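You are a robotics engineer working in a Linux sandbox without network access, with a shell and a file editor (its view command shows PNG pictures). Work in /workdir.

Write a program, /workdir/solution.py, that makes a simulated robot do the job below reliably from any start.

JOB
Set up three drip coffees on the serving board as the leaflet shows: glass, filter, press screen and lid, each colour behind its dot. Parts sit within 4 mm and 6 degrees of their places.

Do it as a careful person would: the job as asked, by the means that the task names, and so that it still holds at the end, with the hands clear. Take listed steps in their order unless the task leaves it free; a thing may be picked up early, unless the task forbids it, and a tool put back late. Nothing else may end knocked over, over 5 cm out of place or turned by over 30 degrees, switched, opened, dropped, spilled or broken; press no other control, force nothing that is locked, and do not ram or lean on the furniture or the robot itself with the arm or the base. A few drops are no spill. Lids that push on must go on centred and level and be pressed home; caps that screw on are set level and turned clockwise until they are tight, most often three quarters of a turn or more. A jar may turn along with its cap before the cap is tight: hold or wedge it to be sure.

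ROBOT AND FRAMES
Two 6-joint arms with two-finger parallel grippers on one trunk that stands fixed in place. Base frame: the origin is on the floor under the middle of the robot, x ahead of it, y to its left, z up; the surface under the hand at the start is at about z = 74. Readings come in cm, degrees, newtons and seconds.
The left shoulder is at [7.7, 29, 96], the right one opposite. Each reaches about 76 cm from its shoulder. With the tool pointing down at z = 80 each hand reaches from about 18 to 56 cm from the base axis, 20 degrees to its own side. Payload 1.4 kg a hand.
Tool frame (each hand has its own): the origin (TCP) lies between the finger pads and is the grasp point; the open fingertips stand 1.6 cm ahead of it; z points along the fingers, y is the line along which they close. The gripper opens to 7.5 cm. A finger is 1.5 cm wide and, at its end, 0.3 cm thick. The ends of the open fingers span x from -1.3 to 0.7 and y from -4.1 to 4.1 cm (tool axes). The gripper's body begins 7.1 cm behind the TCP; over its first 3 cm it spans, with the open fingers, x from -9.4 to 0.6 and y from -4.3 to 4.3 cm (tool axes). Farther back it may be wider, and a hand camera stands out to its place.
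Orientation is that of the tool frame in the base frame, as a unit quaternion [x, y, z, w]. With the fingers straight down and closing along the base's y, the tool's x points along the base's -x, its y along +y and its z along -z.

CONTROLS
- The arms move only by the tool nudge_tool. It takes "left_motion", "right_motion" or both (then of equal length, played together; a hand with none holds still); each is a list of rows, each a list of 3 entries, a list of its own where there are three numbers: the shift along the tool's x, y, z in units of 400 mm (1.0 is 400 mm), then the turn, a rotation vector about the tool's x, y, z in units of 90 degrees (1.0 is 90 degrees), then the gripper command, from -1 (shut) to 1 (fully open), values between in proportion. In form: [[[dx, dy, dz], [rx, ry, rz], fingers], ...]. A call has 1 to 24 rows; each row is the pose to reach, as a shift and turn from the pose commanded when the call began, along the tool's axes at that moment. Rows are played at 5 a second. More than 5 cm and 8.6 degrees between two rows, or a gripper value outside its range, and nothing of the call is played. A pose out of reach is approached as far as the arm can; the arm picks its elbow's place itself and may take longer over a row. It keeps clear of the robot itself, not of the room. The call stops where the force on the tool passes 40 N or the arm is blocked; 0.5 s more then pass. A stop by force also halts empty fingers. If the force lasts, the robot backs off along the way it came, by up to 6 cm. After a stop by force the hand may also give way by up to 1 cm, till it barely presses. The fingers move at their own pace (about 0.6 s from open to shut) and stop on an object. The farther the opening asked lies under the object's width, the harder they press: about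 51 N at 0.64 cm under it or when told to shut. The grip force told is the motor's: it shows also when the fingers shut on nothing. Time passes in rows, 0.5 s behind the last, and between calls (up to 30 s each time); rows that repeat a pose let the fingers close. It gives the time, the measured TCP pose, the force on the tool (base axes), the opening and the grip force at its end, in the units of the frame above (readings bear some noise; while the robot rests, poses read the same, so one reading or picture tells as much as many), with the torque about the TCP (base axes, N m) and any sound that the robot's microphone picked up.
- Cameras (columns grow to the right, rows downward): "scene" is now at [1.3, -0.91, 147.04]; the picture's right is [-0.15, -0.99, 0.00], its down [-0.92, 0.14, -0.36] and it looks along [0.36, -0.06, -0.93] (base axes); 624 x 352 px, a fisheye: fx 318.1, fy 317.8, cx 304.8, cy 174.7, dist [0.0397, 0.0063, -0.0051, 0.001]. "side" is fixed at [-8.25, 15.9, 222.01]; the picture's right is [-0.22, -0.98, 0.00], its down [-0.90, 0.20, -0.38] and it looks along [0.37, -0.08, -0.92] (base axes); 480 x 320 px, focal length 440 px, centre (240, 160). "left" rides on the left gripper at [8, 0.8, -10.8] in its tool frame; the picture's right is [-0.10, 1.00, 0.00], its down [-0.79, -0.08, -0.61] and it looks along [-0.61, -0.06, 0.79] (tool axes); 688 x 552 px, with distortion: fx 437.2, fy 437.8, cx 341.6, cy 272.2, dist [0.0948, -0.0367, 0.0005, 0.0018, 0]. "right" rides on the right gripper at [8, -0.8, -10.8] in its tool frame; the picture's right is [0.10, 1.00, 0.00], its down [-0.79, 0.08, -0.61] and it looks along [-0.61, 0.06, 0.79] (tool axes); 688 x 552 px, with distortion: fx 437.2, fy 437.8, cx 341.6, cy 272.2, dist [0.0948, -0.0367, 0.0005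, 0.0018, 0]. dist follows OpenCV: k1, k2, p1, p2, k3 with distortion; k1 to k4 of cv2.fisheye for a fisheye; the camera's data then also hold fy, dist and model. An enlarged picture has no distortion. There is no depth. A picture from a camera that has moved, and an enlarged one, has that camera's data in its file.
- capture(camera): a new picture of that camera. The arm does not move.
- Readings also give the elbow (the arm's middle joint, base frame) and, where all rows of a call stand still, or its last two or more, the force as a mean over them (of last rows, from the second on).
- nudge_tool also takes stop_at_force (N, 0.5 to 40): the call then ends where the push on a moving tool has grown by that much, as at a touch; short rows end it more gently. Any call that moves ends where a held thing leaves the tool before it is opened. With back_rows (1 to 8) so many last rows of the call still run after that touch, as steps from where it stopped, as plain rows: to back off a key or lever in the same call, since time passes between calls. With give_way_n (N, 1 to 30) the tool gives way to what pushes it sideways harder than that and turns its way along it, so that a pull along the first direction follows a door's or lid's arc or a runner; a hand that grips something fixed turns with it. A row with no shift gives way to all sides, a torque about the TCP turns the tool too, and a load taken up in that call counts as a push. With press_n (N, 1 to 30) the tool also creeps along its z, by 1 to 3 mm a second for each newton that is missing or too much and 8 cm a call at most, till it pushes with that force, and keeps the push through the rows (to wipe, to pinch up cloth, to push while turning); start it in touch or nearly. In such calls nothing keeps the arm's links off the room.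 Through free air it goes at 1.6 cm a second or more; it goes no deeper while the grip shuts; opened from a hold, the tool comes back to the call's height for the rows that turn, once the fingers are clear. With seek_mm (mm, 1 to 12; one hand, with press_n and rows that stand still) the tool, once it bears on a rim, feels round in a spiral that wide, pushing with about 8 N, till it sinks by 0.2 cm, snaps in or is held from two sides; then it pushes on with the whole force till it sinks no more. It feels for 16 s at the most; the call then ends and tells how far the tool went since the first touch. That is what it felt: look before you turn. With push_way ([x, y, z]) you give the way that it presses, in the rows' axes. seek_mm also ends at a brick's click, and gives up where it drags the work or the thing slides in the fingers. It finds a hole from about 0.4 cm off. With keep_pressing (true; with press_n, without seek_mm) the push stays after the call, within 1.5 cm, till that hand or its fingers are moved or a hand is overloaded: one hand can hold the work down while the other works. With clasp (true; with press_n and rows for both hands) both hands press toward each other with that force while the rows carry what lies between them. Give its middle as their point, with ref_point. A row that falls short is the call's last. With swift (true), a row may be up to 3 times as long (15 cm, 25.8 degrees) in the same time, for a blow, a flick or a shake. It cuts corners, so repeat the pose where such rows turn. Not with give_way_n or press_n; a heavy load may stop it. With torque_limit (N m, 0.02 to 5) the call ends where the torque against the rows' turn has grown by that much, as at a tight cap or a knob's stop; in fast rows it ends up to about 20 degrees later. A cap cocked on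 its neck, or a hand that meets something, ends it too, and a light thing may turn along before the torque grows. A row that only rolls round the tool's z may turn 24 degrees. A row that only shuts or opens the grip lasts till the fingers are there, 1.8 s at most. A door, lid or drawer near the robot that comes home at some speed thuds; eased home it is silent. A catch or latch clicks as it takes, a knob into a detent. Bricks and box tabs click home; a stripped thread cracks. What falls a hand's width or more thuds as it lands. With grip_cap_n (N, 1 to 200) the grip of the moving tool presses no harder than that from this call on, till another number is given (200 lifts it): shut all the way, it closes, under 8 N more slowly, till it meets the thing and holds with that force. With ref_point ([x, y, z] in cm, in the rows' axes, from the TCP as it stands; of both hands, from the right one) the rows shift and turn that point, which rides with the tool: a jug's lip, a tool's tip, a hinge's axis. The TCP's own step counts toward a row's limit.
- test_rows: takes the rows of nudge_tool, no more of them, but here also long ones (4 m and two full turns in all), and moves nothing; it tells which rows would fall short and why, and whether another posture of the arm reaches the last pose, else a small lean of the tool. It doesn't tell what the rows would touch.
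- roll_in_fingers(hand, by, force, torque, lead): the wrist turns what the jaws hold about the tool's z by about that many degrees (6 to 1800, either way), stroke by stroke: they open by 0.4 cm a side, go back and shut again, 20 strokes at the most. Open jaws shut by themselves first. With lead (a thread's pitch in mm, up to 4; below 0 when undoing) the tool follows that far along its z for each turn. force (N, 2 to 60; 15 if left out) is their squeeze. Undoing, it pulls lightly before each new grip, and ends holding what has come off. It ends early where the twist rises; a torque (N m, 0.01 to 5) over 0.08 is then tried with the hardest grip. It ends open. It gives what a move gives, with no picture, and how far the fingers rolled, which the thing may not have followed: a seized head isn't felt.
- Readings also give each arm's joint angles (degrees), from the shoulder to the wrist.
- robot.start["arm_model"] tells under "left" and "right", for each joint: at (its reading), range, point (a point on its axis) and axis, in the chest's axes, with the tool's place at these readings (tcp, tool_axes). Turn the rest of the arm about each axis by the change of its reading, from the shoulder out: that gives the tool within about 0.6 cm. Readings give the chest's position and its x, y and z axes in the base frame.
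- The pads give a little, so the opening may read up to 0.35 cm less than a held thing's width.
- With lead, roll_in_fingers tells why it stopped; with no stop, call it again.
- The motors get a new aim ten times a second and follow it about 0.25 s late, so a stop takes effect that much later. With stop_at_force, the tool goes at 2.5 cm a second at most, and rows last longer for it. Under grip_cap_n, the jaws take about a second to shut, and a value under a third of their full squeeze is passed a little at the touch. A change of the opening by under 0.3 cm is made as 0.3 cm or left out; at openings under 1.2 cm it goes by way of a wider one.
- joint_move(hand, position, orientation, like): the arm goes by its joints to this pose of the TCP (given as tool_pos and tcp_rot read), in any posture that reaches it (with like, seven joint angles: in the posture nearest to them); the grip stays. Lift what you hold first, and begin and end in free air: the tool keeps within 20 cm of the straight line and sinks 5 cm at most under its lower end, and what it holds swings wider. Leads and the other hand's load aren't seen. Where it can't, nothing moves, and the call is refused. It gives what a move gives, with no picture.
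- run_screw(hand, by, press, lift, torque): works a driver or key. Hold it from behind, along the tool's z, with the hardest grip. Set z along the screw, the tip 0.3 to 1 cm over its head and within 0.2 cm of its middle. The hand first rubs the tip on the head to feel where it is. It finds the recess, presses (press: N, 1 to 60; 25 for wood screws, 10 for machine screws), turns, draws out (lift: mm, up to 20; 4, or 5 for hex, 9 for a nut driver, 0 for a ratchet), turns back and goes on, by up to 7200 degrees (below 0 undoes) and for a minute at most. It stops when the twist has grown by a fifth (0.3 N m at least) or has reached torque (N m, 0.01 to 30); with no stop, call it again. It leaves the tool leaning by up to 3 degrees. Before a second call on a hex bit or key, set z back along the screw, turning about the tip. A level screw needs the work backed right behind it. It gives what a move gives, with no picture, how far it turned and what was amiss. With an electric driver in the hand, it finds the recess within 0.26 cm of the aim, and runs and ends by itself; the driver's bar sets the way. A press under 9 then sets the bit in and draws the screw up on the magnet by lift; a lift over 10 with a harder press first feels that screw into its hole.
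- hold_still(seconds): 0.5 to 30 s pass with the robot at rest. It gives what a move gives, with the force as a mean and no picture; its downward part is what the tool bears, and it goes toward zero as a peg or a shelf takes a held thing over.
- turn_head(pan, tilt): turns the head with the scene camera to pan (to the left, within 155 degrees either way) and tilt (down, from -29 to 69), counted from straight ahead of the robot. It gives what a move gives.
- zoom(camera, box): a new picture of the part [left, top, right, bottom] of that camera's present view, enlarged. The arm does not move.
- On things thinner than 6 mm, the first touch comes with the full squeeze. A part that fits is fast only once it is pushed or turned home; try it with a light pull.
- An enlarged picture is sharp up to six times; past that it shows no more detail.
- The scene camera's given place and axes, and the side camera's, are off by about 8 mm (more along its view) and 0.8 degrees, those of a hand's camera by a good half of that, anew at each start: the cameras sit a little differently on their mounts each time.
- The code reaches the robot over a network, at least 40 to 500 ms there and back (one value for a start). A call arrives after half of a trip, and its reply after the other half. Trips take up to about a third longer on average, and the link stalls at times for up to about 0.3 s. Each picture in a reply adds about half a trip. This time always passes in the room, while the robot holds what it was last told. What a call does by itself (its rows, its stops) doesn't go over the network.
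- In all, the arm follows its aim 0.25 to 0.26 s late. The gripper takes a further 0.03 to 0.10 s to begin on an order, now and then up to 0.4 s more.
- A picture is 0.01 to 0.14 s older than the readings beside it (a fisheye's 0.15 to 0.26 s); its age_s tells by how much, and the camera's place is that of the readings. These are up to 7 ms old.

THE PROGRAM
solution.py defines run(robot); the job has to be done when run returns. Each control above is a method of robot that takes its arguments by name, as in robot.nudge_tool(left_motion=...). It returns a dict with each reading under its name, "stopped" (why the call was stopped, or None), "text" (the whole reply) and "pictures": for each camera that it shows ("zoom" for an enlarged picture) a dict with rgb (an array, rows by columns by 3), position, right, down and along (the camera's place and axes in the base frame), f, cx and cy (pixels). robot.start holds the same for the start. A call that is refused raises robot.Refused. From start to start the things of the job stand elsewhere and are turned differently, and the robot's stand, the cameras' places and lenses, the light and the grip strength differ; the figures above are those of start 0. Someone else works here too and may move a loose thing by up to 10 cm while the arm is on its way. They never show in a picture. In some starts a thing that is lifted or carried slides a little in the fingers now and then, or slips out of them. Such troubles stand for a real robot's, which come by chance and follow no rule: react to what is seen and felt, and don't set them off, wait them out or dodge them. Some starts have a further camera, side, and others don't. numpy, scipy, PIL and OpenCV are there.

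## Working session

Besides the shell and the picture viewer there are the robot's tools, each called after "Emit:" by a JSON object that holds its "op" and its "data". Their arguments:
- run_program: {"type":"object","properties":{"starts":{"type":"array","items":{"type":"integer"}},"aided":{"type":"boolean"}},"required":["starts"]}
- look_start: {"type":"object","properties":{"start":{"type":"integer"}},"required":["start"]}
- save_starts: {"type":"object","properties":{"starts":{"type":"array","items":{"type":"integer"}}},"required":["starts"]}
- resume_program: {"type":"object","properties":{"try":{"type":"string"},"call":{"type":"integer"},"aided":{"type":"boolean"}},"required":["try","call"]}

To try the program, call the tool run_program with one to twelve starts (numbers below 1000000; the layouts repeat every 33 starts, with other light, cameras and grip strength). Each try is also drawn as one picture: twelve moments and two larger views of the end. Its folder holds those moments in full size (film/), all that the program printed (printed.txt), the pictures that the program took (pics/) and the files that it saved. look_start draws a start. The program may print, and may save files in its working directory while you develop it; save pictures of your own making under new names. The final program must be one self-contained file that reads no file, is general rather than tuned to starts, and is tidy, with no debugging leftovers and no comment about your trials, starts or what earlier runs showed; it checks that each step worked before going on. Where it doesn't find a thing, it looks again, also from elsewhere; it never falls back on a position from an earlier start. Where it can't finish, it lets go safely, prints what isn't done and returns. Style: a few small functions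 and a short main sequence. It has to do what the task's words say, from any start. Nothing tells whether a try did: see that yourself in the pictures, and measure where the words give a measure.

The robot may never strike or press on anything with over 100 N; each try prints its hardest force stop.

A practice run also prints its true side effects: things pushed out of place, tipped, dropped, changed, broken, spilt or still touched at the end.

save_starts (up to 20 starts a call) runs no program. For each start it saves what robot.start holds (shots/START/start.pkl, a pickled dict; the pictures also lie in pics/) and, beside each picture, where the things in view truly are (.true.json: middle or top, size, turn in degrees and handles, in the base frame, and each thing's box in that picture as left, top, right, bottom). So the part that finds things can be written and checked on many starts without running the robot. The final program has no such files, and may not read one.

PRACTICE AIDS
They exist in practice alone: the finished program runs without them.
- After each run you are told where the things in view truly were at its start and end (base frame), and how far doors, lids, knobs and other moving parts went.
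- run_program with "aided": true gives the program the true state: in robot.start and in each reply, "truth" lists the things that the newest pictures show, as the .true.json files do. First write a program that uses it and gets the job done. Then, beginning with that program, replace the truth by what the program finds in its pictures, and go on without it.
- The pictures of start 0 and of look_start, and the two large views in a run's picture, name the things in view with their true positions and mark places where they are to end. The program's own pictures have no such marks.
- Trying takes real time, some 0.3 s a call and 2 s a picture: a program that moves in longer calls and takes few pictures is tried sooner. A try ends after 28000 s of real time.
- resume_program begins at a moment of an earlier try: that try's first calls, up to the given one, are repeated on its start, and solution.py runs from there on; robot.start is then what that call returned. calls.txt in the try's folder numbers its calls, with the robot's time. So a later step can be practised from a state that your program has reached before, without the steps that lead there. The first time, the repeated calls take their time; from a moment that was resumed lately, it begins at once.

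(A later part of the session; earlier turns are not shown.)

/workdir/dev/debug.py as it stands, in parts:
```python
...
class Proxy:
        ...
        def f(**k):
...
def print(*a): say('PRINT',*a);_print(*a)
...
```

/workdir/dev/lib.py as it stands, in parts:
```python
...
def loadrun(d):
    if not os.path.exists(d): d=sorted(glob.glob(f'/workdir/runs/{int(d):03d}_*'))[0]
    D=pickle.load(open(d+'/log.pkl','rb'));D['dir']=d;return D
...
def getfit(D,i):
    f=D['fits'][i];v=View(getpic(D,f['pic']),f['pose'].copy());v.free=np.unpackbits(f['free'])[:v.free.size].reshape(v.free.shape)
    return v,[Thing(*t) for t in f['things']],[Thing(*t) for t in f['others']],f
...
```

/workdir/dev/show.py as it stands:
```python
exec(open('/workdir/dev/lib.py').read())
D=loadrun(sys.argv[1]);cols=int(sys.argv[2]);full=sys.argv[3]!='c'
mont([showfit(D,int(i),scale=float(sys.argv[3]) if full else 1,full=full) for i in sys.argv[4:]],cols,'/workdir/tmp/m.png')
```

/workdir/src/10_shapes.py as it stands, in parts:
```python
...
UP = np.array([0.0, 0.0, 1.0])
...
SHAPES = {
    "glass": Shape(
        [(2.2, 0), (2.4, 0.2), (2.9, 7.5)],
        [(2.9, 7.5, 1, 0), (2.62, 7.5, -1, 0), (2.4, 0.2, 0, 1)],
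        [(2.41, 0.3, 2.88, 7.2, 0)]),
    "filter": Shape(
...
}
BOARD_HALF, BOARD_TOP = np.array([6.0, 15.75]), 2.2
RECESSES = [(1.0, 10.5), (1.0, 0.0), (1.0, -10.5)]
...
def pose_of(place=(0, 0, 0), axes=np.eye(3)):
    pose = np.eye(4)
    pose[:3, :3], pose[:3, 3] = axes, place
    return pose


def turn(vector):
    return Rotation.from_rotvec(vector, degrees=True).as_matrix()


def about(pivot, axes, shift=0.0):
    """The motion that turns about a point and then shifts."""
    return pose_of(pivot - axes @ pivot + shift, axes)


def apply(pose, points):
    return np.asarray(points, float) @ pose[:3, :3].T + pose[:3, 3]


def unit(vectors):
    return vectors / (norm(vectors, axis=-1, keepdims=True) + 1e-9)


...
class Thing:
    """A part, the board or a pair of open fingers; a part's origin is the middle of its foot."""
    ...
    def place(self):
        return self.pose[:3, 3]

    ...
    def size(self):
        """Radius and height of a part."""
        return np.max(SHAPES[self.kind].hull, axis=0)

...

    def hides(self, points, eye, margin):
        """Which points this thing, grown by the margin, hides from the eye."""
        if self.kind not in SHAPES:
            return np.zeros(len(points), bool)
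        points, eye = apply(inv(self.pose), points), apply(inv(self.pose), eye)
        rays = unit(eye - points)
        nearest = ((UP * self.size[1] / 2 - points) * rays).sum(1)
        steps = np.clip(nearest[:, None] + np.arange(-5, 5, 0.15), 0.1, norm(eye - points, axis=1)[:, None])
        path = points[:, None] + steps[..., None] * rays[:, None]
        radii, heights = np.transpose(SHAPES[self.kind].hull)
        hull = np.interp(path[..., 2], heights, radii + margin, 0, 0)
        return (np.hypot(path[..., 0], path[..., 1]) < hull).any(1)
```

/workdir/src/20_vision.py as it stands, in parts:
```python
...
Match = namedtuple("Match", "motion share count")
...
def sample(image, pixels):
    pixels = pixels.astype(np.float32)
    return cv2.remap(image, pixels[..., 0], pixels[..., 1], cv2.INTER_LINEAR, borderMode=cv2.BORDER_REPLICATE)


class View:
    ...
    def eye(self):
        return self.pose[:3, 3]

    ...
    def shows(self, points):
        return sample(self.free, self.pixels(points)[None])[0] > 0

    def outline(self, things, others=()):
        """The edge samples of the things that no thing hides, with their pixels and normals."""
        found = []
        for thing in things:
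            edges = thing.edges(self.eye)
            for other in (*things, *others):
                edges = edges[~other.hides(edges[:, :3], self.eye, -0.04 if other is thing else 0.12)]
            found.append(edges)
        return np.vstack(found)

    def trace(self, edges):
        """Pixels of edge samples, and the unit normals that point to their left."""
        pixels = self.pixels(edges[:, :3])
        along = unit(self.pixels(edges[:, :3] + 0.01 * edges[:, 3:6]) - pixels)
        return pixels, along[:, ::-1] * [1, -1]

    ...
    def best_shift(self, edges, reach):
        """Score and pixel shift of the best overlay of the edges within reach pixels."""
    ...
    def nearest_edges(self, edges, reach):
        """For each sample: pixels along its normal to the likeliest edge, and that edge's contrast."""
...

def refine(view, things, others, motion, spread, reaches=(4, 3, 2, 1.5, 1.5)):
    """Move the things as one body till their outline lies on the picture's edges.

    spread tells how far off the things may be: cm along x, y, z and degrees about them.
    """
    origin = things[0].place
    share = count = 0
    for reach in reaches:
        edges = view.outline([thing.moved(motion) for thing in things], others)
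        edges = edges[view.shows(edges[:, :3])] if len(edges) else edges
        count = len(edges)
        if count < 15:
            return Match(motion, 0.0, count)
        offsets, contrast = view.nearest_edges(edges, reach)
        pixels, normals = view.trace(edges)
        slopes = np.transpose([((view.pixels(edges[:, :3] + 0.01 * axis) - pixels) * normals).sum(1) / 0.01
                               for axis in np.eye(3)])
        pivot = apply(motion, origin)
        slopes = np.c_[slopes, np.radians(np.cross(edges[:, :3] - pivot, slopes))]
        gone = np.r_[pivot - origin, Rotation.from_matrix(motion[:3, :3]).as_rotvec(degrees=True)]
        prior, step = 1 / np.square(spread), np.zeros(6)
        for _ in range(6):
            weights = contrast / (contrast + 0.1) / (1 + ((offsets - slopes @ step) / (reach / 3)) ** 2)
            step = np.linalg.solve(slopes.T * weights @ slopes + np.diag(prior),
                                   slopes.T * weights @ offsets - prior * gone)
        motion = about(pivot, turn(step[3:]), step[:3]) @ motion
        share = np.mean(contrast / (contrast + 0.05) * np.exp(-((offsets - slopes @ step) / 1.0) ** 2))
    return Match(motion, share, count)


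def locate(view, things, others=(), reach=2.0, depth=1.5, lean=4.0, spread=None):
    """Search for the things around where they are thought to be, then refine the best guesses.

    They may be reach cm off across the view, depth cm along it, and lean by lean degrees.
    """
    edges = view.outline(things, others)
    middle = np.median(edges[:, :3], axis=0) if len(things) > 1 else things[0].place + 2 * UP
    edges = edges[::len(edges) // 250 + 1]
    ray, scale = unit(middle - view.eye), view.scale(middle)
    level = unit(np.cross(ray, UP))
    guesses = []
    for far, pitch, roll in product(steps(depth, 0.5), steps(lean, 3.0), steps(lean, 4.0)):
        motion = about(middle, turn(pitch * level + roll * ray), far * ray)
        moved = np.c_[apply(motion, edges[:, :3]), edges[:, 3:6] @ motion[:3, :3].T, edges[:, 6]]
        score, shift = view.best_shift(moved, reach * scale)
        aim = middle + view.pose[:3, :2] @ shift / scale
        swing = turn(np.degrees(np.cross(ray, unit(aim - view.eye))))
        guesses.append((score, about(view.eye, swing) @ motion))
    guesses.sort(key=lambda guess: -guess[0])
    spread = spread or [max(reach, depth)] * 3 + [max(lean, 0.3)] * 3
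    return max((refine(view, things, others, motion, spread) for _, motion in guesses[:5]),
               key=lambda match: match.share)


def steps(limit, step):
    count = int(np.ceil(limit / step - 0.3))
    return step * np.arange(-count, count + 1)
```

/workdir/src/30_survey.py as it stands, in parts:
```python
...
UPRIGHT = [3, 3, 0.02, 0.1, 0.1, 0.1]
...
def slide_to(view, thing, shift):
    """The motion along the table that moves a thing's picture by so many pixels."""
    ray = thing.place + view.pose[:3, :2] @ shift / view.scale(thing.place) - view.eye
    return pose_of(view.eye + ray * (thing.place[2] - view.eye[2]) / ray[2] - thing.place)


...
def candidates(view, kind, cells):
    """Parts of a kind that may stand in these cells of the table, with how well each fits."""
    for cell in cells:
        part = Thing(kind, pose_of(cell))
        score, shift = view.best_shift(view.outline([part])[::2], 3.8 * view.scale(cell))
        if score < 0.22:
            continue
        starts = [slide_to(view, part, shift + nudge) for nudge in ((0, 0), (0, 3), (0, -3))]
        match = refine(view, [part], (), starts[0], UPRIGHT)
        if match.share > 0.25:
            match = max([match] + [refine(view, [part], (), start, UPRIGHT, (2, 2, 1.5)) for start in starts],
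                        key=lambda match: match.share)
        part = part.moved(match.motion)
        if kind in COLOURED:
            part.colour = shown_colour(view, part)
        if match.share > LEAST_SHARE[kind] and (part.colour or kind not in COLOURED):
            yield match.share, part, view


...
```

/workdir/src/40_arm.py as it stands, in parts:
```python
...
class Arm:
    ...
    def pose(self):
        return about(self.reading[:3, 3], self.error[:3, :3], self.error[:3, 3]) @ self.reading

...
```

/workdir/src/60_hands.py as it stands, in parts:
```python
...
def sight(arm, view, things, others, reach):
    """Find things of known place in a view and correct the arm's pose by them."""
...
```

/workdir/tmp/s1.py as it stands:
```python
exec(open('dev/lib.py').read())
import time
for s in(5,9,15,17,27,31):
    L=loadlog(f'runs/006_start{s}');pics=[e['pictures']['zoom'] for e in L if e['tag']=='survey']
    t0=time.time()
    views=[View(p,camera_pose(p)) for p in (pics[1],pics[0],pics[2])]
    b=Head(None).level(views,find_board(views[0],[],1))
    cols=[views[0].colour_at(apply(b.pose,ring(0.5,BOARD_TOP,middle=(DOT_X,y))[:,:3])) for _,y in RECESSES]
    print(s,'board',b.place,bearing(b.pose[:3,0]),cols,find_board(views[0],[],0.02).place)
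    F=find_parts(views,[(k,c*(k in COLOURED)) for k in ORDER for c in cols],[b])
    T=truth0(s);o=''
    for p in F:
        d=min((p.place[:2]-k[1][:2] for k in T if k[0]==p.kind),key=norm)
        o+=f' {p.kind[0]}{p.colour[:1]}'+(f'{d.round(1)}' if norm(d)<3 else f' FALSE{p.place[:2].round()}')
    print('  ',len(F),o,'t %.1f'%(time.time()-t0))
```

```bash
cd /workdir; cat runs/009_start0/out.txt | grep -v "^ *[0-9]* t[0-9]" | cut -c1-130 | head -150
```

```text
      fit0 find_board board share 0.49 n 675 [ 0.82  0.   -0.93] [-0.5  0.4 -0.3]
      fit1 calibrate fingers share 0.71 n 106 [-0.35 -0.24  1.01] [-0.1 -0.3  0.1]
      fit2 calibrate fingers share 0.55 n 104 [ 0.44  0.45 -1.17] [-0.2 -0.6 -0.4]
TAKE right screen  [ 37.84 -30.04  74.  ] tilt 27 head -0
      fit3 sight screen share 0.55 n 172 [-0.28  0.7   0.4 ] [ 2.8 -1.1  0. ]
        err [ 0.41 -0.35 -0.32] [-2.8  1.1 -0. ]
      fit4 sight screen share 0.60 n 165 [-0.    0.17 -0.02] [ 0.1 -0.1 -0. ]
        err [ 0.42 -0.51 -0.3 ] [-2.9  1.2  0. ]
PUT [50.41  1.42 84.9 ] head 35
      fit5 check_hold screen share 0.56 n 144 [-0.13  0.    0.01] [-0.2  0.2 -0. ]
      fit6 sight filter share 0.37 n 220 [-0.55  1.06 -0.4 ] [ 2.9  2.8 -2.7]
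        err [ 0.4  -0.95  0.11] [-5.8 -1.7  2.6]
      fit7 check_hold screen share 0.58 n 144 [0.   0.01 0.05] [ 0.9 -0.8  0. ]
      fit8 sight filter share 0.40 n 197 [-0.11  0.1   0.43] [-1.2  1.2 -0.7]
        err [ 0.32 -1.27 -0.33] [-4.6 -2.9  3.2]
      fit9 check_hold screen share 0.58 n 145 [ 0.01  0.   -0.07] [-1.   0.9  0. ]
      fit10 sight filter share 0.53 n 195 [-0.43 -0.03  0.26] [-0.3 -1.5  0.1]
        err [ 1.01 -1.28 -0.6 ] [-4.3 -1.4  3.2]
      fit11 check_hold screen share 0.61 n 144 [-0.03 -0.03  0.09] [ 0.9 -0.9  0. ]
      fit12 sight filter share 0.57 n 186 [ 0.13  0.23 -0.26] [ 0.3  0.7 -0.7]
        err [ 0.77 -1.46 -0.34] [-4.6 -2.   3.9]
      fit13 check_hold screen share 0.59 n 144 [ 0.01  0.01 -0.04] [-0.5  0.6 -0. ]
      fit14 sight filter share 0.60 n 193 [-0.08 -0.38  0.31] [-0.2 -0.7 -0.2]
        err [ 0.99 -1.12 -0.65] [-4.3 -1.3  4.1]
      fit15 check_hold screen share 0.18 n 165 [-0.85  0.31 -0.41] [-0.   5.2  0. ]
      fit16 sight filter share 0.58 n 283 [0.04 0.05 0.09] [-0.1  0.1  0.1]
        err [ 0.93 -1.19 -0.74] [-4.2 -1.4  4. ]
  at release [-0.75  0.37 -0.21] [ 0.4  4.9 -0. ]
      fit17 sight filter share 0.61 n 343 [-0.05  0.07  0.01] [-0.1 -0.   0.2]
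        err [ 0.98 -1.26 -0.75] [-4.1 -1.4  3.8]
      fit18 put screen share 0.22 n 74 [-0.28  0.57  0.62] [ 1.   0.4 -0.1]
  placed [-1.04  0.94  0.41] [ 1.5  5.3 -0. ]
TAKE right screen  [ 52.68 -19.87  74.  ] tilt 27 head 12
      fit19 sight screen share 0.45 n 172 [ 0.46 -0.6  -0.12] [-0.2 -3.2  0. ]
        err [ 0.95 -0.69 -0.43] [-3.8  1.8  3.9]
      fit20 sight screen share 0.63 n 165 [ 0.31  0.21 -0.07] [-0.1  1.  -0. ]
        err [ 0.57 -0.91 -0.38] [-3.7  0.8  3.9]
PUT [50.35 -9.08 84.9 ] head 25
      fit21 check_hold screen share 0.63 n 142 [-0.05 -0.07  0.  ] [-0.5  0.  -0. ]
      fit22 sight filter share 0.63 n 201 [-0.58  0.09  0.07] [-0.2  1.7 -1.6]
        err [ 0.79 -1.09 -0.5 ] [-3.6 -0.9  5.4]
      fit23 check_hold screen share 0.62 n 143 [-0.02 -0.01  0.01] [ 0.1  0.4 -0. ]
      fit24 sight filter share 0.61 n 188 [ 0.03 -0.11 -0.02] [ 0.1 -0.   1.1]
        err [ 0.76 -0.95 -0.48] [-3.7 -0.9  4.4]
      fit25 check_hold screen share 0.18 n 162 [ 0.64 -0.33 -0.56] [-1.  -5.5 -0. ]
      fit26 sight filter share 0.56 n 262 [0.02 0.11 0.06] [ 0.5 -0.3  0.5]
        err [ 0.77 -1.   -0.53] [-4.2 -0.6  3.8]
  at release [ 0.71 -0.31 -0.54] [-1.6 -5.2  0. ]
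      fit27 sight filter share 0.56 n 393 [ 0.02 -0.06  0.07] [-0.1  0.  -0.1]
        err [ 0.75 -0.98 -0.61] [-4.1 -0.6  3.9]
      fit28 put screen share 0.19 n 60 [-0.17 -0.87 -0.25] [ 0.2 -0.5  0. ]
  placed [ 0.54 -1.19 -0.78] [-1.3 -5.8  0. ]
TAKE right screen  [ 37.25 -19.48  74.  ] tilt 39 head 19
      fit29 sight screen share 0.51 n 171 [ 0.02  0.04 -0.  ] [ 0.3 -0.  -0. ]
        err [ 0.73 -0.98 -0.6 ] [-4.4 -0.6  3.9]
      fit30 sight screen share 0.51 n 179 [-0.01 -0.01 -0.1 ] [ 0.2 -0.4  0. ]
        err [ 0.76 -0.97 -0.49] [-4.5 -0.2  3.9]
PUT [50.47 11.92 84.9 ] head 43
      fit31 check_hold screen share 0.53 n 169 [-0.04 -0.1  -0.03] [ 0.1 -0.5 -0. ]
      fit32 sight filter share 0.46 n 132 [-1.03 -0.07  0.89] [ 0.4  2.  -0. ]
        err [ 1.35 -0.81 -1.4 ] [-4.9 -2.2  3.8]
      fit33 check_hold screen share 0.58 n 169 [-0. -0.  0.] [-0.1  0.1 -0. ]
      fit34 sight filter share 0.83 n 112 [ 0.37  0.38 -0.41] [-0.6  0.2 -0. ]
        err [ 0.94 -1.3  -1.  ] [-4.4 -2.4  3.8]
      fit35 check_hold screen share 0.58 n 169 [-0.01 -0.01  0.  ] [-0.1 -0.   0. ]
      fit36 sight filter share 0.82 n 110 [ 0.1  -0.05  0.09] [-0.  -0.1 -0. ]
        err [ 0.86 -1.25 -1.09] [-4.4 -2.3  3.8]
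      fit37 check_hold screen share 0.18 n 157 [-0.41  0.62  0.51] [6.  1.1 0. ]
      fit38 sight filter share 0.58 n 183 [-0.05 -0.01  0.04] [ 0.2  0.1 -0.2]
        err [ 0.9  -1.21 -1.13] [-4.6 -2.4  4. ]
  at release [-0.26  0.68  0.59] [ 6.   0.8 -0. ]
      fit39 sight filter share 0.65 n 174 [-0.05  0.12 -0.08] [-0.2 -0.1 -0. ]
        err [ 0.98 -1.37 -1.06] [-4.4 -2.4  4. ]
      fit40 put screen share 0.21 n 28 [-0.11 -0.83 -0.14] [ 1.  -0.3 -0.1]
  placed [-0.36 -0.16  0.46] [ 7.1  0.5 -0. ]
TAKE right lid yellow [ 47.79 -29.26  74.  ] tilt 27 head 1
      fit41 sight lid share 0.70 n 139 [ 1.   -0.83 -0.56] [-1.3 -3.4 -0. ]
        err [ 0.45 -0.72 -0.23] [-3.   1.   4.1]
      fit42 sight lid share 0.69 n 133 [-0.   -0.08  0.04] [ 0.1 -0.2  0. ]
        err [ 0.46 -0.63 -0.27] [-3.1  1.2  4.1]
PUT [50.41  1.42 87.2 ] head 35
      fit43 check_hold lid share 0.68 n 112 [ 0.02 -0.09 -0.03] [-0.  -0.2 -0. ]
      fit44 sight filter share 0.61 n 214 [-0.92  0.8   0.31] [1.1 2.7 0.2]
        err [ 0.79 -1.17 -0.59] [-4.4 -1.4  3.8]
      fit45 check_hold lid share 0.70 n 112 [-0.02 -0.02  0.01] [-0.1  0.1 -0. ]
      fit46 sight filter share 0.58 n 207 [-0.09 -0.07  0.07] [-0.2 -0.  -0.2]
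        err [ 0.89 -1.15 -0.66] [-4.1 -1.4  4. ]
      fit47 check_hold lid share 0.66 n 112 [ 0.01 -0.01  0.01] [-0.2 -0.1 -0. ]
      fit48 sight filter share 0.62 n 190 [ 0.08  0.04 -0.01] [0.1 0.1 0.1]
        err [ 0.79 -1.18 -0.65] [-4.2 -1.5  3.9]
  at release [0.07 0.   0.1 ] [ 0.  -0.3  0. ]
      fit49 sight filter share 0.63 n 240 [ 0.07  0.11 -0.07] [ 0.  -0.2  0.2]
        err [ 0.76 -1.27 -0.57] [-4.2 -1.3  3.7]
      fit50 put lid share 0.69 n 137 [-0.17 -0.15  0.12] [-0. -0.  0.]
  placed [-0.1  -0.15  0.22] [-0.  -0.3  0. ]
TAKE right lid blue [ 48.22 -46.94  74.  ] tilt 27 head -22
      fit51 sight lid share 0.58 n 132 [ 1.03 -1.48  0.08] [-1.7 -1.7  0. ]
        err [-0.06  0.01 -0.45] [-2.5  0.4  3.7]
      fit52 sight lid share 0.64 n 135 [-0.25 -0.14 -0.08] [-0.7 -1.9 -0. ]
        err [ 0.32  0.1  -0.36] [-1.7  2.2  3.7]
PUT [50.35 -9.08 87.2 ] head 25
      fit53 check_hold lid share 0.69 n 112 [ 0.01 -0.07  0.05] [-0.1 -0.3  0. ]
      fit54 sight filter share 0.35 n 167 [-0.73  1.69 -0.04] [ 4.7  2.4 -0.6]
        err [ 0.53 -0.54 -0.19] [-6.5 -0.   4.2]
      fit55 check_hold lid share 0.71 n 113 [ 0.01  0.01 -0.01] [ 0.  -0.2  0. ]
      fit56 sight filter share 0.53 n 181 [-0.25 -0.02  0.31] [-2.7  0.8  0.5]
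        err [ 0.63 -0.98 -0.52] [-3.8 -0.9  3.6]
      fit57 check_hold lid share 0.71 n 112 [-0. -0. -0.] [0.  0.1 0. ]
      fit58 sight filter share 0.57 n 158 [-0.09  0.19 -0.05] [-0.2 -0.1  0.1]
        err [ 0.75 -1.2  -0.47] [-3.6 -0.8  3.5]
      fit59 check_hold lid share 0.59 n 113 [-0.01 -0.    0.  ] [-0.1  0.1  0. ]
      fit60 sight filter share 0.66 n 142 [0.04 0.01 0.04] [ 0.4  0.  -0.5]
        err [ 0.71 -1.14 -0.51] [-4.  -0.8  3.9]
  at release [0.12 0.09 0.08] [-0.3 -0.3  0. ]
      fit61 sight filter share 0.52 n 296 [-0.03 -0.05  0.16] [-0.1  0.2  0.1]
        err [ 0.69 -1.11 -0.68] [-4.  -1.   3.8]
      fit62 put lid share 0.61 n 132 [-0.09 -0.07 -0.12] [ 0.2 -0.6  0. ]
  placed [ 0.02  0.03 -0.04] [-0.1 -0.9  0. ]
TAKE right lid red [ 36.07 -42.23  74.  ] tilt 42 head -22
      fit63 sight lid share 0.76 n 137 [ 0.89 -1.07  0.11] [-1.3 -3.6 -0. ]
        err [ 0.25 -0.2  -0.47] [-2.5  2.6  3.9]
      fit64 sight lid share 0.72 n 134 [-0.07 -0.18 -0.01] [ 0.1 -0.  -0. ]
        err [ 0.33 -0.01 -0.47] [-2.7  2.6  3.9]
PUT [50.47 11.92 87.2 ] head 43
      fit65 check_hold lid share 0.68 n 113 [-0.12 -0.03 -0.02] [-0.1  0.2 -0. ]
      fit66 sight filter share 0.14 n 151 [-0.69  1.78  0.08] [ 3.8  5.3 -0. ]
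Traceback (most recent call last):
  File "solution.py", line 902, in run
    try: _run(P)
         ~~~~^^^
  File "solution.py", line 846, in run
    bench.step(kind)
    ~~~~~~~~~~^^^^^^
  File "solution.py", line 835, in step
    part = put(arm, plan.goal, plan.release, base, self.things)
  File "solution.py", line 885, in put
    say('PUT',seat[:3,3],'head %.0f'%bearing(release[:3,2]));p=_put(arm,seat,release,*a)
                                                               ~~~~^^^^^^^^^^^^^^^^^^^^^
  File "solution.py", line 749, in put
    sight(arm, view, base, things, reach)
    ~~~~~^^^^^^^^^^^^^^^^^^^^^^^^^^^^^^^^
  File "solution.py", line 699, in sight
    raise Setback(f"the {things[0].kind} is not where it was")
<run_path>.Setback: the filter is not where it was
```

```bash
cd /workdir && python3 dev/show.py 9 3 0.8 6 15 18 54 66 40
```

```text
(no output)
```

View /workdir/tmp/m.png

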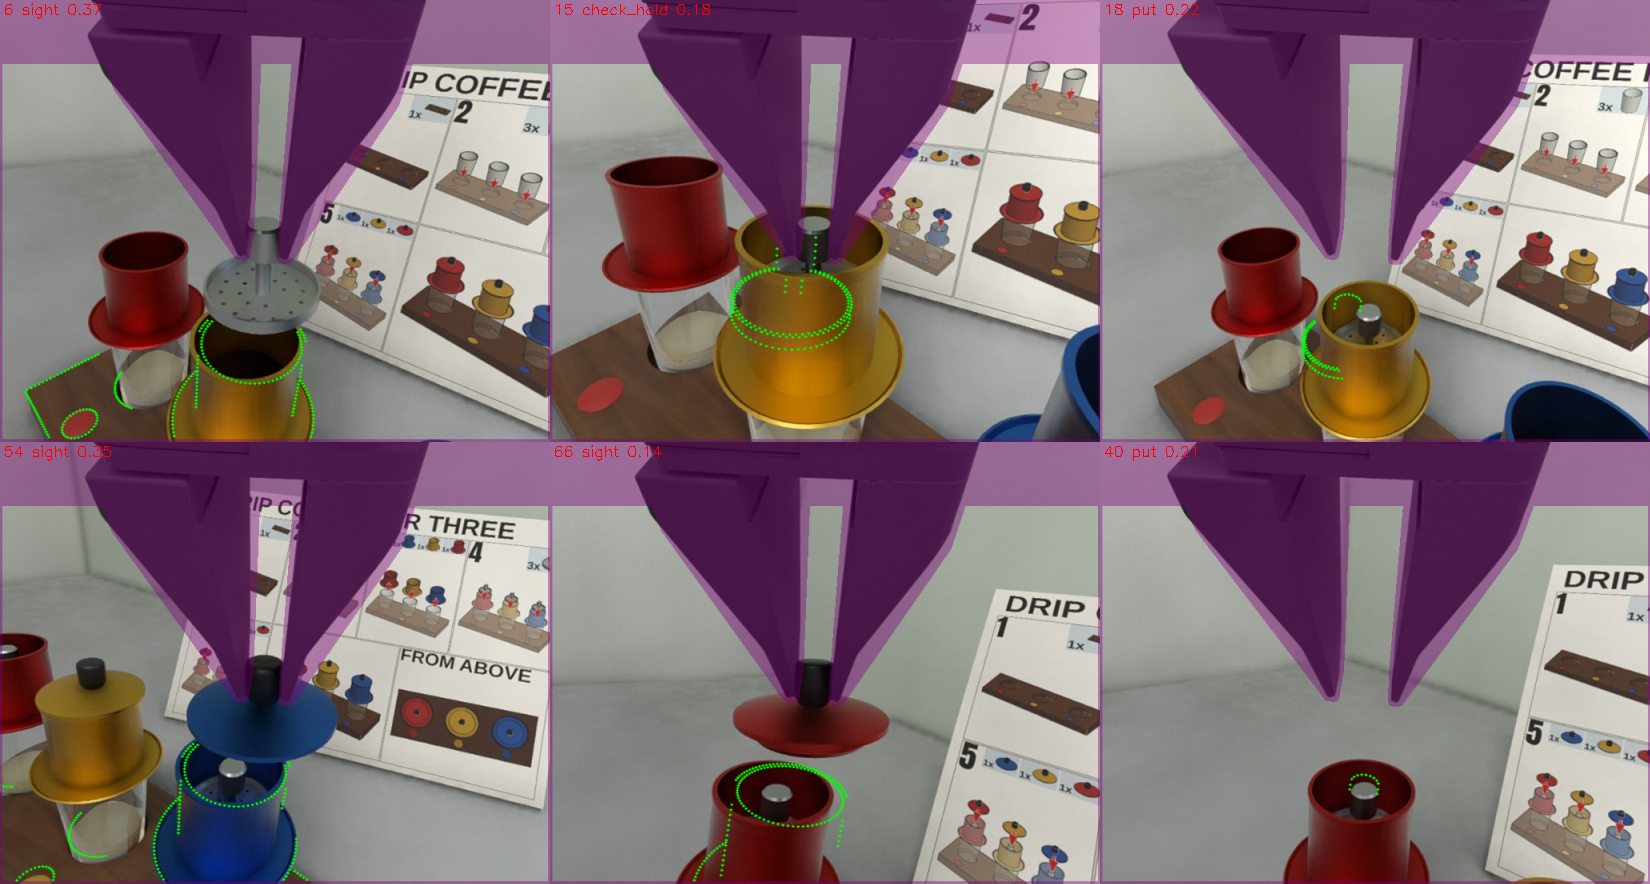

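```bash
cd /workdir && python3 - <<'E'
s=open('src/20_vision.py').read()
a=s.index('def locate(');b=s.index('def steps(')
s=s[:a]+'''def locate(view, things, others=(), reach=2.0, depth=1.5, lean=4.0, spread=None):
    """Search for the things around where they are thought to be, then refine the best guesses.

    They may be reach cm off across the view, depth cm along it, and lean by lean degrees.
    """
    edges = view.outline(things, others)
    edges = edges[view.shows(edges[:, :3])]
    if len(edges) < 15:
        return Match(np.eye(4), 0.0, len(edges))
    middle = np.median(edges[:, :3], axis=0)
    edges = edges[::len(edges) // 200 + 1]
    ray, scale = unit(middle - view.eye), view.scale(middle)
    level = unit(np.cross(ray, UP))
    guesses = []
    for far, pitch, roll in product(steps(depth, 0.5), steps(lean, 3.0), steps(lean, 4.0)):
        motion = about(middle, turn(pitch * level + roll * ray), far * ray)
        moved = np.c_[apply(motion, edges[:, :3]), edges[:, 3:6] @ motion[:3, :3].T, edges[:, 6]]
        score, shift = view.best_shift(moved, reach * scale)
        aim = middle + view.pose[:3, :2] @ shift / scale
        swing = turn(np.degrees(np.cross(ray, unit(aim - view.eye))))
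        guesses.append((score, about(view.eye, swing) @ motion))
    guesses.sort(key=lambda guess: -guess[0])
    spread = spread or [max(reach, depth)] * 3 + [max(lean, 0.3)] * 3
    best = max((refine(view, things, others, motion, spread, (5, 3, 2)) for _, motion in guesses[:6]),
               key=lambda match: match.share)
    return refine(view, things, others, best.motion, spread, (3, 2, 1.5, 1.5))


'''+s[b:]
open('src/20_vision.py','w').write(s)
E
cat > dev/bench.py <<'E'
exec(open('/workdir/dev/lib.py').read())
import time
from multiprocessing import Pool
def one(a):
    run,i=a;D=RUNS[run];v,T,O,f=getfit(D,i);rng=np.random.default_rng(i);out=[]
    base=inv(f['match'][0])@v.pose;v.pose=base
    m=locate(v,T,O,1.0,1.0,3);base=inv(m.motion)@base;ref=m.share
    top=apply(T[0].pose,(0,0,T[0].size[1] if T[0].kind!='board' else 2))
    if T[0].kind=='board': top=apply(base,(0,0,20))
    tcp=apply(base,(0,0,13.5))
    for k in range(3):
        P=about(tcp,turn(rng.normal(0,2.3,3)),rng.normal(0,1,3)*[1,1,.6]);v.pose=P@base
        for o in O:
            if hasattr(o,'p0'):o.pose=o.p0
            if o.kind!='board' and norm(o.place-tcp)<8 and o is O[-1] and o.place[2]>77: o.p0=o.pose.copy();o.pose=P@o.pose
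        t=time.time();m=locate(v,T,O,3.5,2.0,6.0);e=inv(P)@m.motion
        out.append((norm(apply(e,top)-top),np.degrees(np.arccos(min(e[2,2],1))),m.share,time.time()-t))
    return run,i,T[0].kind,ref,np.array(out)
RUNS={r:loadrun(r) for r in sys.argv[1:]};jobs=[]
for r,D in RUNS.items():
    jobs+=[(r,i) for i,f in enumerate(D['fits']) if f['who']=='sight' and f['a'][0]>=3]
R=Pool(2).map(one,jobs)
for r,i,k,ref,o in R:
    if o[:,0].max()>.2 or o[:,1].max()>1.5 or ref<.45: print(r,i,k,'%.2f'%ref,o[:,0],o[:,1].round(1),o[:,2])
A=np.vstack([o for *_,o in R]);print(len(A),'bad',(A[:,0]>.3).mean(),'med',np.median(A,0))
E
OMP_NUM_THREADS=1 python3 dev/bench.py 8 9
```

```text
8 38 filter 0.65 [0.   0.   0.22] [0.  0.  1.4] [0.65 0.66 0.65]
8 42 glass 0.56 [0.01 0.   0.2 ] [0.1 0.  1.4] [0.56 0.55 0.43]
8 60 glass 0.52 [0.61 0.   0.01] [5.2 0.  0. ] [0.44 0.5  0.58]
8 73 filter 0.67 [0.33 0.   0.  ] [0.8 0.  0. ] [0.63 0.67 0.67]
9 3 screen 0.55 [0.   0.63 0.28] [0.1 2.1 1.5] [0.55 0.41 0.42]
9 6 filter 0.64 [0.03 0.   0.04] [0.5 0.  1.5] [0.45 0.64 0.4 ]
9 19 screen 0.55 [0.32 0.   0.33] [1.5 0.1 1.3] [0.45 0.55 0.45]
9 29 screen 0.38 [0.31 0.01 0.01] [0.8 0.1 1.1] [0.51 0.38 0.4 ]
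9 54 filter 0.55 [0.73 0.04 0.02] [0.2 0.5 0. ] [0.34 0.48 0.5 ]
72 bad 0.09722222222222222 med [0.   0.02 0.65 0.73]
```

```bash
cd /workdir && python3 - <<'E'
s=open('src/20_vision.py').read()
a=s.index('def refine(');b=s.index('def steps(')
s=s[:a]+'''def moved_edges(edges, motion):
    return np.c_[apply(motion, edges[:, :3]), edges[:, 3:6] @ motion[:3, :3].T, edges[:, 6]]


def refine(view, outline, motion, spread, reaches):
    """Move an outline as one body, from a first motion on, till it lies on the picture's edges.

    spread tells how far off it may be: cm along x, y, z and degrees about them.
    """
    if len(outline) < 12:
        return Match(motion, 0.0, len(outline))
    origin = outline[:, :3].mean(0)
    for reach in reaches:
        edges = moved_edges(outline, motion)
        offsets, contrast = view.nearest_edges(edges, reach)
        pixels, normals = view.trace(edges)
        slopes = ((view.pixels(edges[:, :3] + 0.01 * np.eye(3)[:, None]) - pixels) * normals).sum(2).T / 0.01
        pivot = apply(motion, origin)
        slopes = np.c_[slopes, np.radians(np.cross(edges[:, :3] - pivot, slopes))]
        gone = np.r_[pivot - origin, Rotation.from_matrix(motion[:3, :3]).as_rotvec(degrees=True)]
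        prior, step = 1 / np.square(spread), np.zeros(6)
        for _ in range(6):
            weights = contrast / (contrast + 0.1) / (1 + ((offsets - slopes @ step) / (reach / 3)) ** 2)
            step = np.linalg.solve(slopes.T * weights @ slopes + np.diag(prior),
                                   slopes.T * weights @ offsets - prior * gone)
        motion = about(pivot, turn(step[3:]), step[:3]) @ motion
    return Match(motion, np.mean(contrast / (contrast + 0.05) * np.exp(-(offsets - slopes @ step) ** 2)), len(edges))


def best_match(view, things, others, motions, spread, reaches):
    """The best fit from several first motions, the first of which decides what is in sight."""
    outline = view.outline([thing.moved(motions[0]) for thing in things], others)
    outline = moved_edges(outline, inv(motions[0]))
    return max((refine(view, outline, motion, spread, reaches) for motion in motions), key=lambda match: match.share)


def locate(view, things, others=(), reach=2.0, depth=1.5, lean=4.0, spread=None):
    """Search for the things around where they are thought to be, then refine the best guesses.

    They may be reach cm off across the view, depth cm along it, and lean by lean degrees.
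    """
    edges = view.outline(things, others)
    if len(edges) < 12:
        return Match(np.eye(4), 0.0, len(edges))
    middle = np.median(edges[:, :3], axis=0)
    ray, scale = unit(middle - view.eye), view.scale(middle)
    level = unit(np.cross(ray, UP))
    guesses = []
    for far, pitch, roll in product(steps(depth, 0.5), steps(lean, 3.0), steps(lean, 4.0)):
        motion = about(middle, turn(pitch * level + roll * ray), far * ray)
        score, shift = view.best_shift(moved_edges(edges[::len(edges) // 200 + 1], motion), reach * scale)
        aim = middle + view.pose[:3, :2] @ shift / scale
        swing = turn(np.degrees(np.cross(ray, unit(aim - view.eye))))
        guesses.append((score, about(view.eye, swing) @ motion))
    guesses.sort(key=lambda guess: -guess[0])
    spread = spread or [max(reach, depth)] * 3 + [max(lean, 0.3)] * 3
    match = best_match(view, things, others, [motion for _, motion in guesses[:8]], spread, (5, 3, 2))
    for _ in range(3):
        pivot, last = apply(match.motion, middle), match
        hops = [about(pivot, turn(pitch * min(lean, 2.0) * level), (far * ray + 3 * drop * np.cross(ray, level) / scale))
                for far, pitch, drop in product((0, -0.4, 0.4), (0, -1, 1), (0, -1, 1)) if abs(pitch) + abs(drop) < 2]
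        match = best_match(view, things, others, [hop @ match.motion for hop in hops], spread, (3, 2, 1.5))
        if match.share < last.share + 0.02:
            break
    return best_match(view, things, others, [match.motion], spread, (2, 1.5, 1.5))


'''+s[b:]
s=s.replace('''        return sample(self.free, self.pixels(points)[None])[0] > 0
''','''        return sample(self.free, self.pixels(points)[None])[0] > 0 if len(points) else np.zeros(0, bool)
''').replace('''        """The edge samples of the things that no thing hides, with their pixels and normals."""
        found = []
        for thing in things:
            edges = thing.edges(self.eye)
''','''        """The edge samples of the things that lie in the picture and that no thing hides."""
        found = []
        for thing in things:
            edges = thing.edges(self.eye)
            edges = edges[self.shows(edges[:, :3])]
''')
open('src/20_vision.py','w').write(s)
s=open('src/10_shapes.py').read()
a=s.index('    def hides(')
s=s[:a]+'''    def hides(self, points, eye, margin):
        """Which points this thing, grown by the margin, hides from the eye."""
        hidden = np.zeros(len(points), bool)
        if self.kind not in SHAPES:
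            return hidden
        points, eye = apply(inv(self.pose), points), apply(inv(self.pose), eye)
        rays, middle = unit(eye - points), UP * self.size[1] / 2
        near = norm(np.cross(middle - points, rays), axis=1) < 5.5
        points, rays = points[near], rays[near]
        lengths = ((middle - points) * rays).sum(1)[:, None] + np.arange(-5, 5, 0.15)
        path = points[:, None] + np.clip(lengths, 0.1, norm(eye - points, axis=1)[:, None])[..., None] * rays[:, None]
        radii, heights = np.transpose(SHAPES[self.kind].hull)
        out = np.hypot(path[..., 0], path[..., 1])
        solid = out < np.interp(path[..., 2], heights, radii + margin, 0, 0)
        if self.kind == "filter":
            solid &= (out > 2.4) | (path[..., 2] < COFFEE)
        hidden[near] = solid.any(1)
        return hidden
'''
s=s.replace('BOARD_HALF, BOARD_TOP =','COFFEE = 2.4\nBOARD_HALF, BOARD_TOP =')
open('src/10_shapes.py','w').write(s)
s=open('src/30_survey.py').read()
a=s.index('        part = Thing(kind, pose_of(cell))');b=s.index('        part = part.moved(match.motion)')
s=s[:a]+'''        part = Thing(kind, pose_of(cell))
        score, shift = view.best_shift(view.outline([part])[::2], 3.8 * view.scale(cell))
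        if score < 0.22:
            continue
        starts = [slide_to(view, part, shift + nudge) for nudge in ((0, 0), (0, 3), (0, -3))]
        match = best_match(view, [part], (), starts, UPRIGHT, (3, 2, 1.5, 1.5))
'''+s[b:]
open('src/30_survey.py','w').write(s)
E
OMP_NUM_THREADS=1 python3 dev/bench.py 8 9;  python3 tmp/s1.py
```

```text
72 bad 0.0 med [0.   0.02 0.65 0.44]
5 board [53.58  7.34 74.  ] -0.01932708739123332 ['red', 'yellow', 'blue'] [53.58  7.34 74.  ]
   12  fy[-0.1  0.4] fb[-0.1  0.4] fr[-0.1  0.4] g[-0.1  0.3] g[-0.1  0.3] g[-0.1  0.3] ly[-0.2  0.4] lb[-0.2  0.3] lr[-0.2  0.4] s[-0.2  0.4] s[-0.2  0.4] s[-0.2  0.4] t 12.5
9 board [48.57 -8.45 74.  ] 0.36370095019076637 ['red', 'yellow', 'blue'] [48.57 -8.45 74.  ]
   12  fy[-0.3 -0.5] fb[-0.4 -0.5] fr[-0.4 -0.5] g[-0.2 -0.5] g[-0.3 -0.5] g[-0.3 -0.3] ly[ 0.1 -0.5] lr[ 0.1 -0.5] lb[ 0.1 -0.5] s[-0.  -0.4] s[-0.1 -0.4] s[-0.  -0.5] t 10.7
15 board [48.82 12.67 74.  ] 0.3858363822287316 ['red', 'yellow', 'blue'] [48.82 12.67 74.  ]
   12  fy[-0.1  0.8] fr[-0.1  0.7] fb[-0.2  0.7] g[0.1 0.6] g[-0.1  0.7] g[-0.1  0.7] ly[0.3 0.9] lr[0.4 0.7] lb[0.4 0.8] s[0.3 0.7] s[0.2 0.8] s[0.2 0.7] t 12.3
17 board [53.59  8.01 74.  ] 0.7633333216006536 ['red', 'yellow', 'blue'] [53.59  8.01 74.  ]
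   12  fy[-0.6  1.2] fb[-0.7  1.3] fr[-0.5  0.8] g[-0.2  0.8] g[-0.4  1. ] g[-0.5  1. ] ly[0.2 1.2] lr[0.4 1. ] lb[0.4 1.3] s[0.1 1.2] s[0.1 1. ] s[0.  0.9] t 11.6
27 board [53.74 -3.04 74.  ] 0.18164668188491034 ['red', 'yellow', 'blue'] [53.74 -3.04 74.  ]
   12  fy[-0.1 -0.1] fr[-0. -0.] fb[-0.  0.] g[ 0.  -0.1] g[ 0.  -0.1] g[-0.1  0. ] ly[0.1 0. ] lr[ 0.2 -0.1] lb[0.2 0. ] s[0.1 0. ] s[0.1 0.1] s[ 0.1 -0.1] t 10.8
31 board [48.88 -8.   74.  ] 0.5108960081835513 ['red', 'yellow', 'blue'] [48.88 -8.   74.  ]
   12  fy[-0.2  0. ] fb[-0.1  0. ] fr[-0.1 -0.1] g[-0.   0.1] g[ 0.1 -0.1] g[-0.1 -0.1] lr[0.4 0. ] ly[0.5 0.1] lb[0.5 0.2] s[ 0.4 -0.1] s[0.4 0.1] s[ 0.3 -0. ] t 11.1
```

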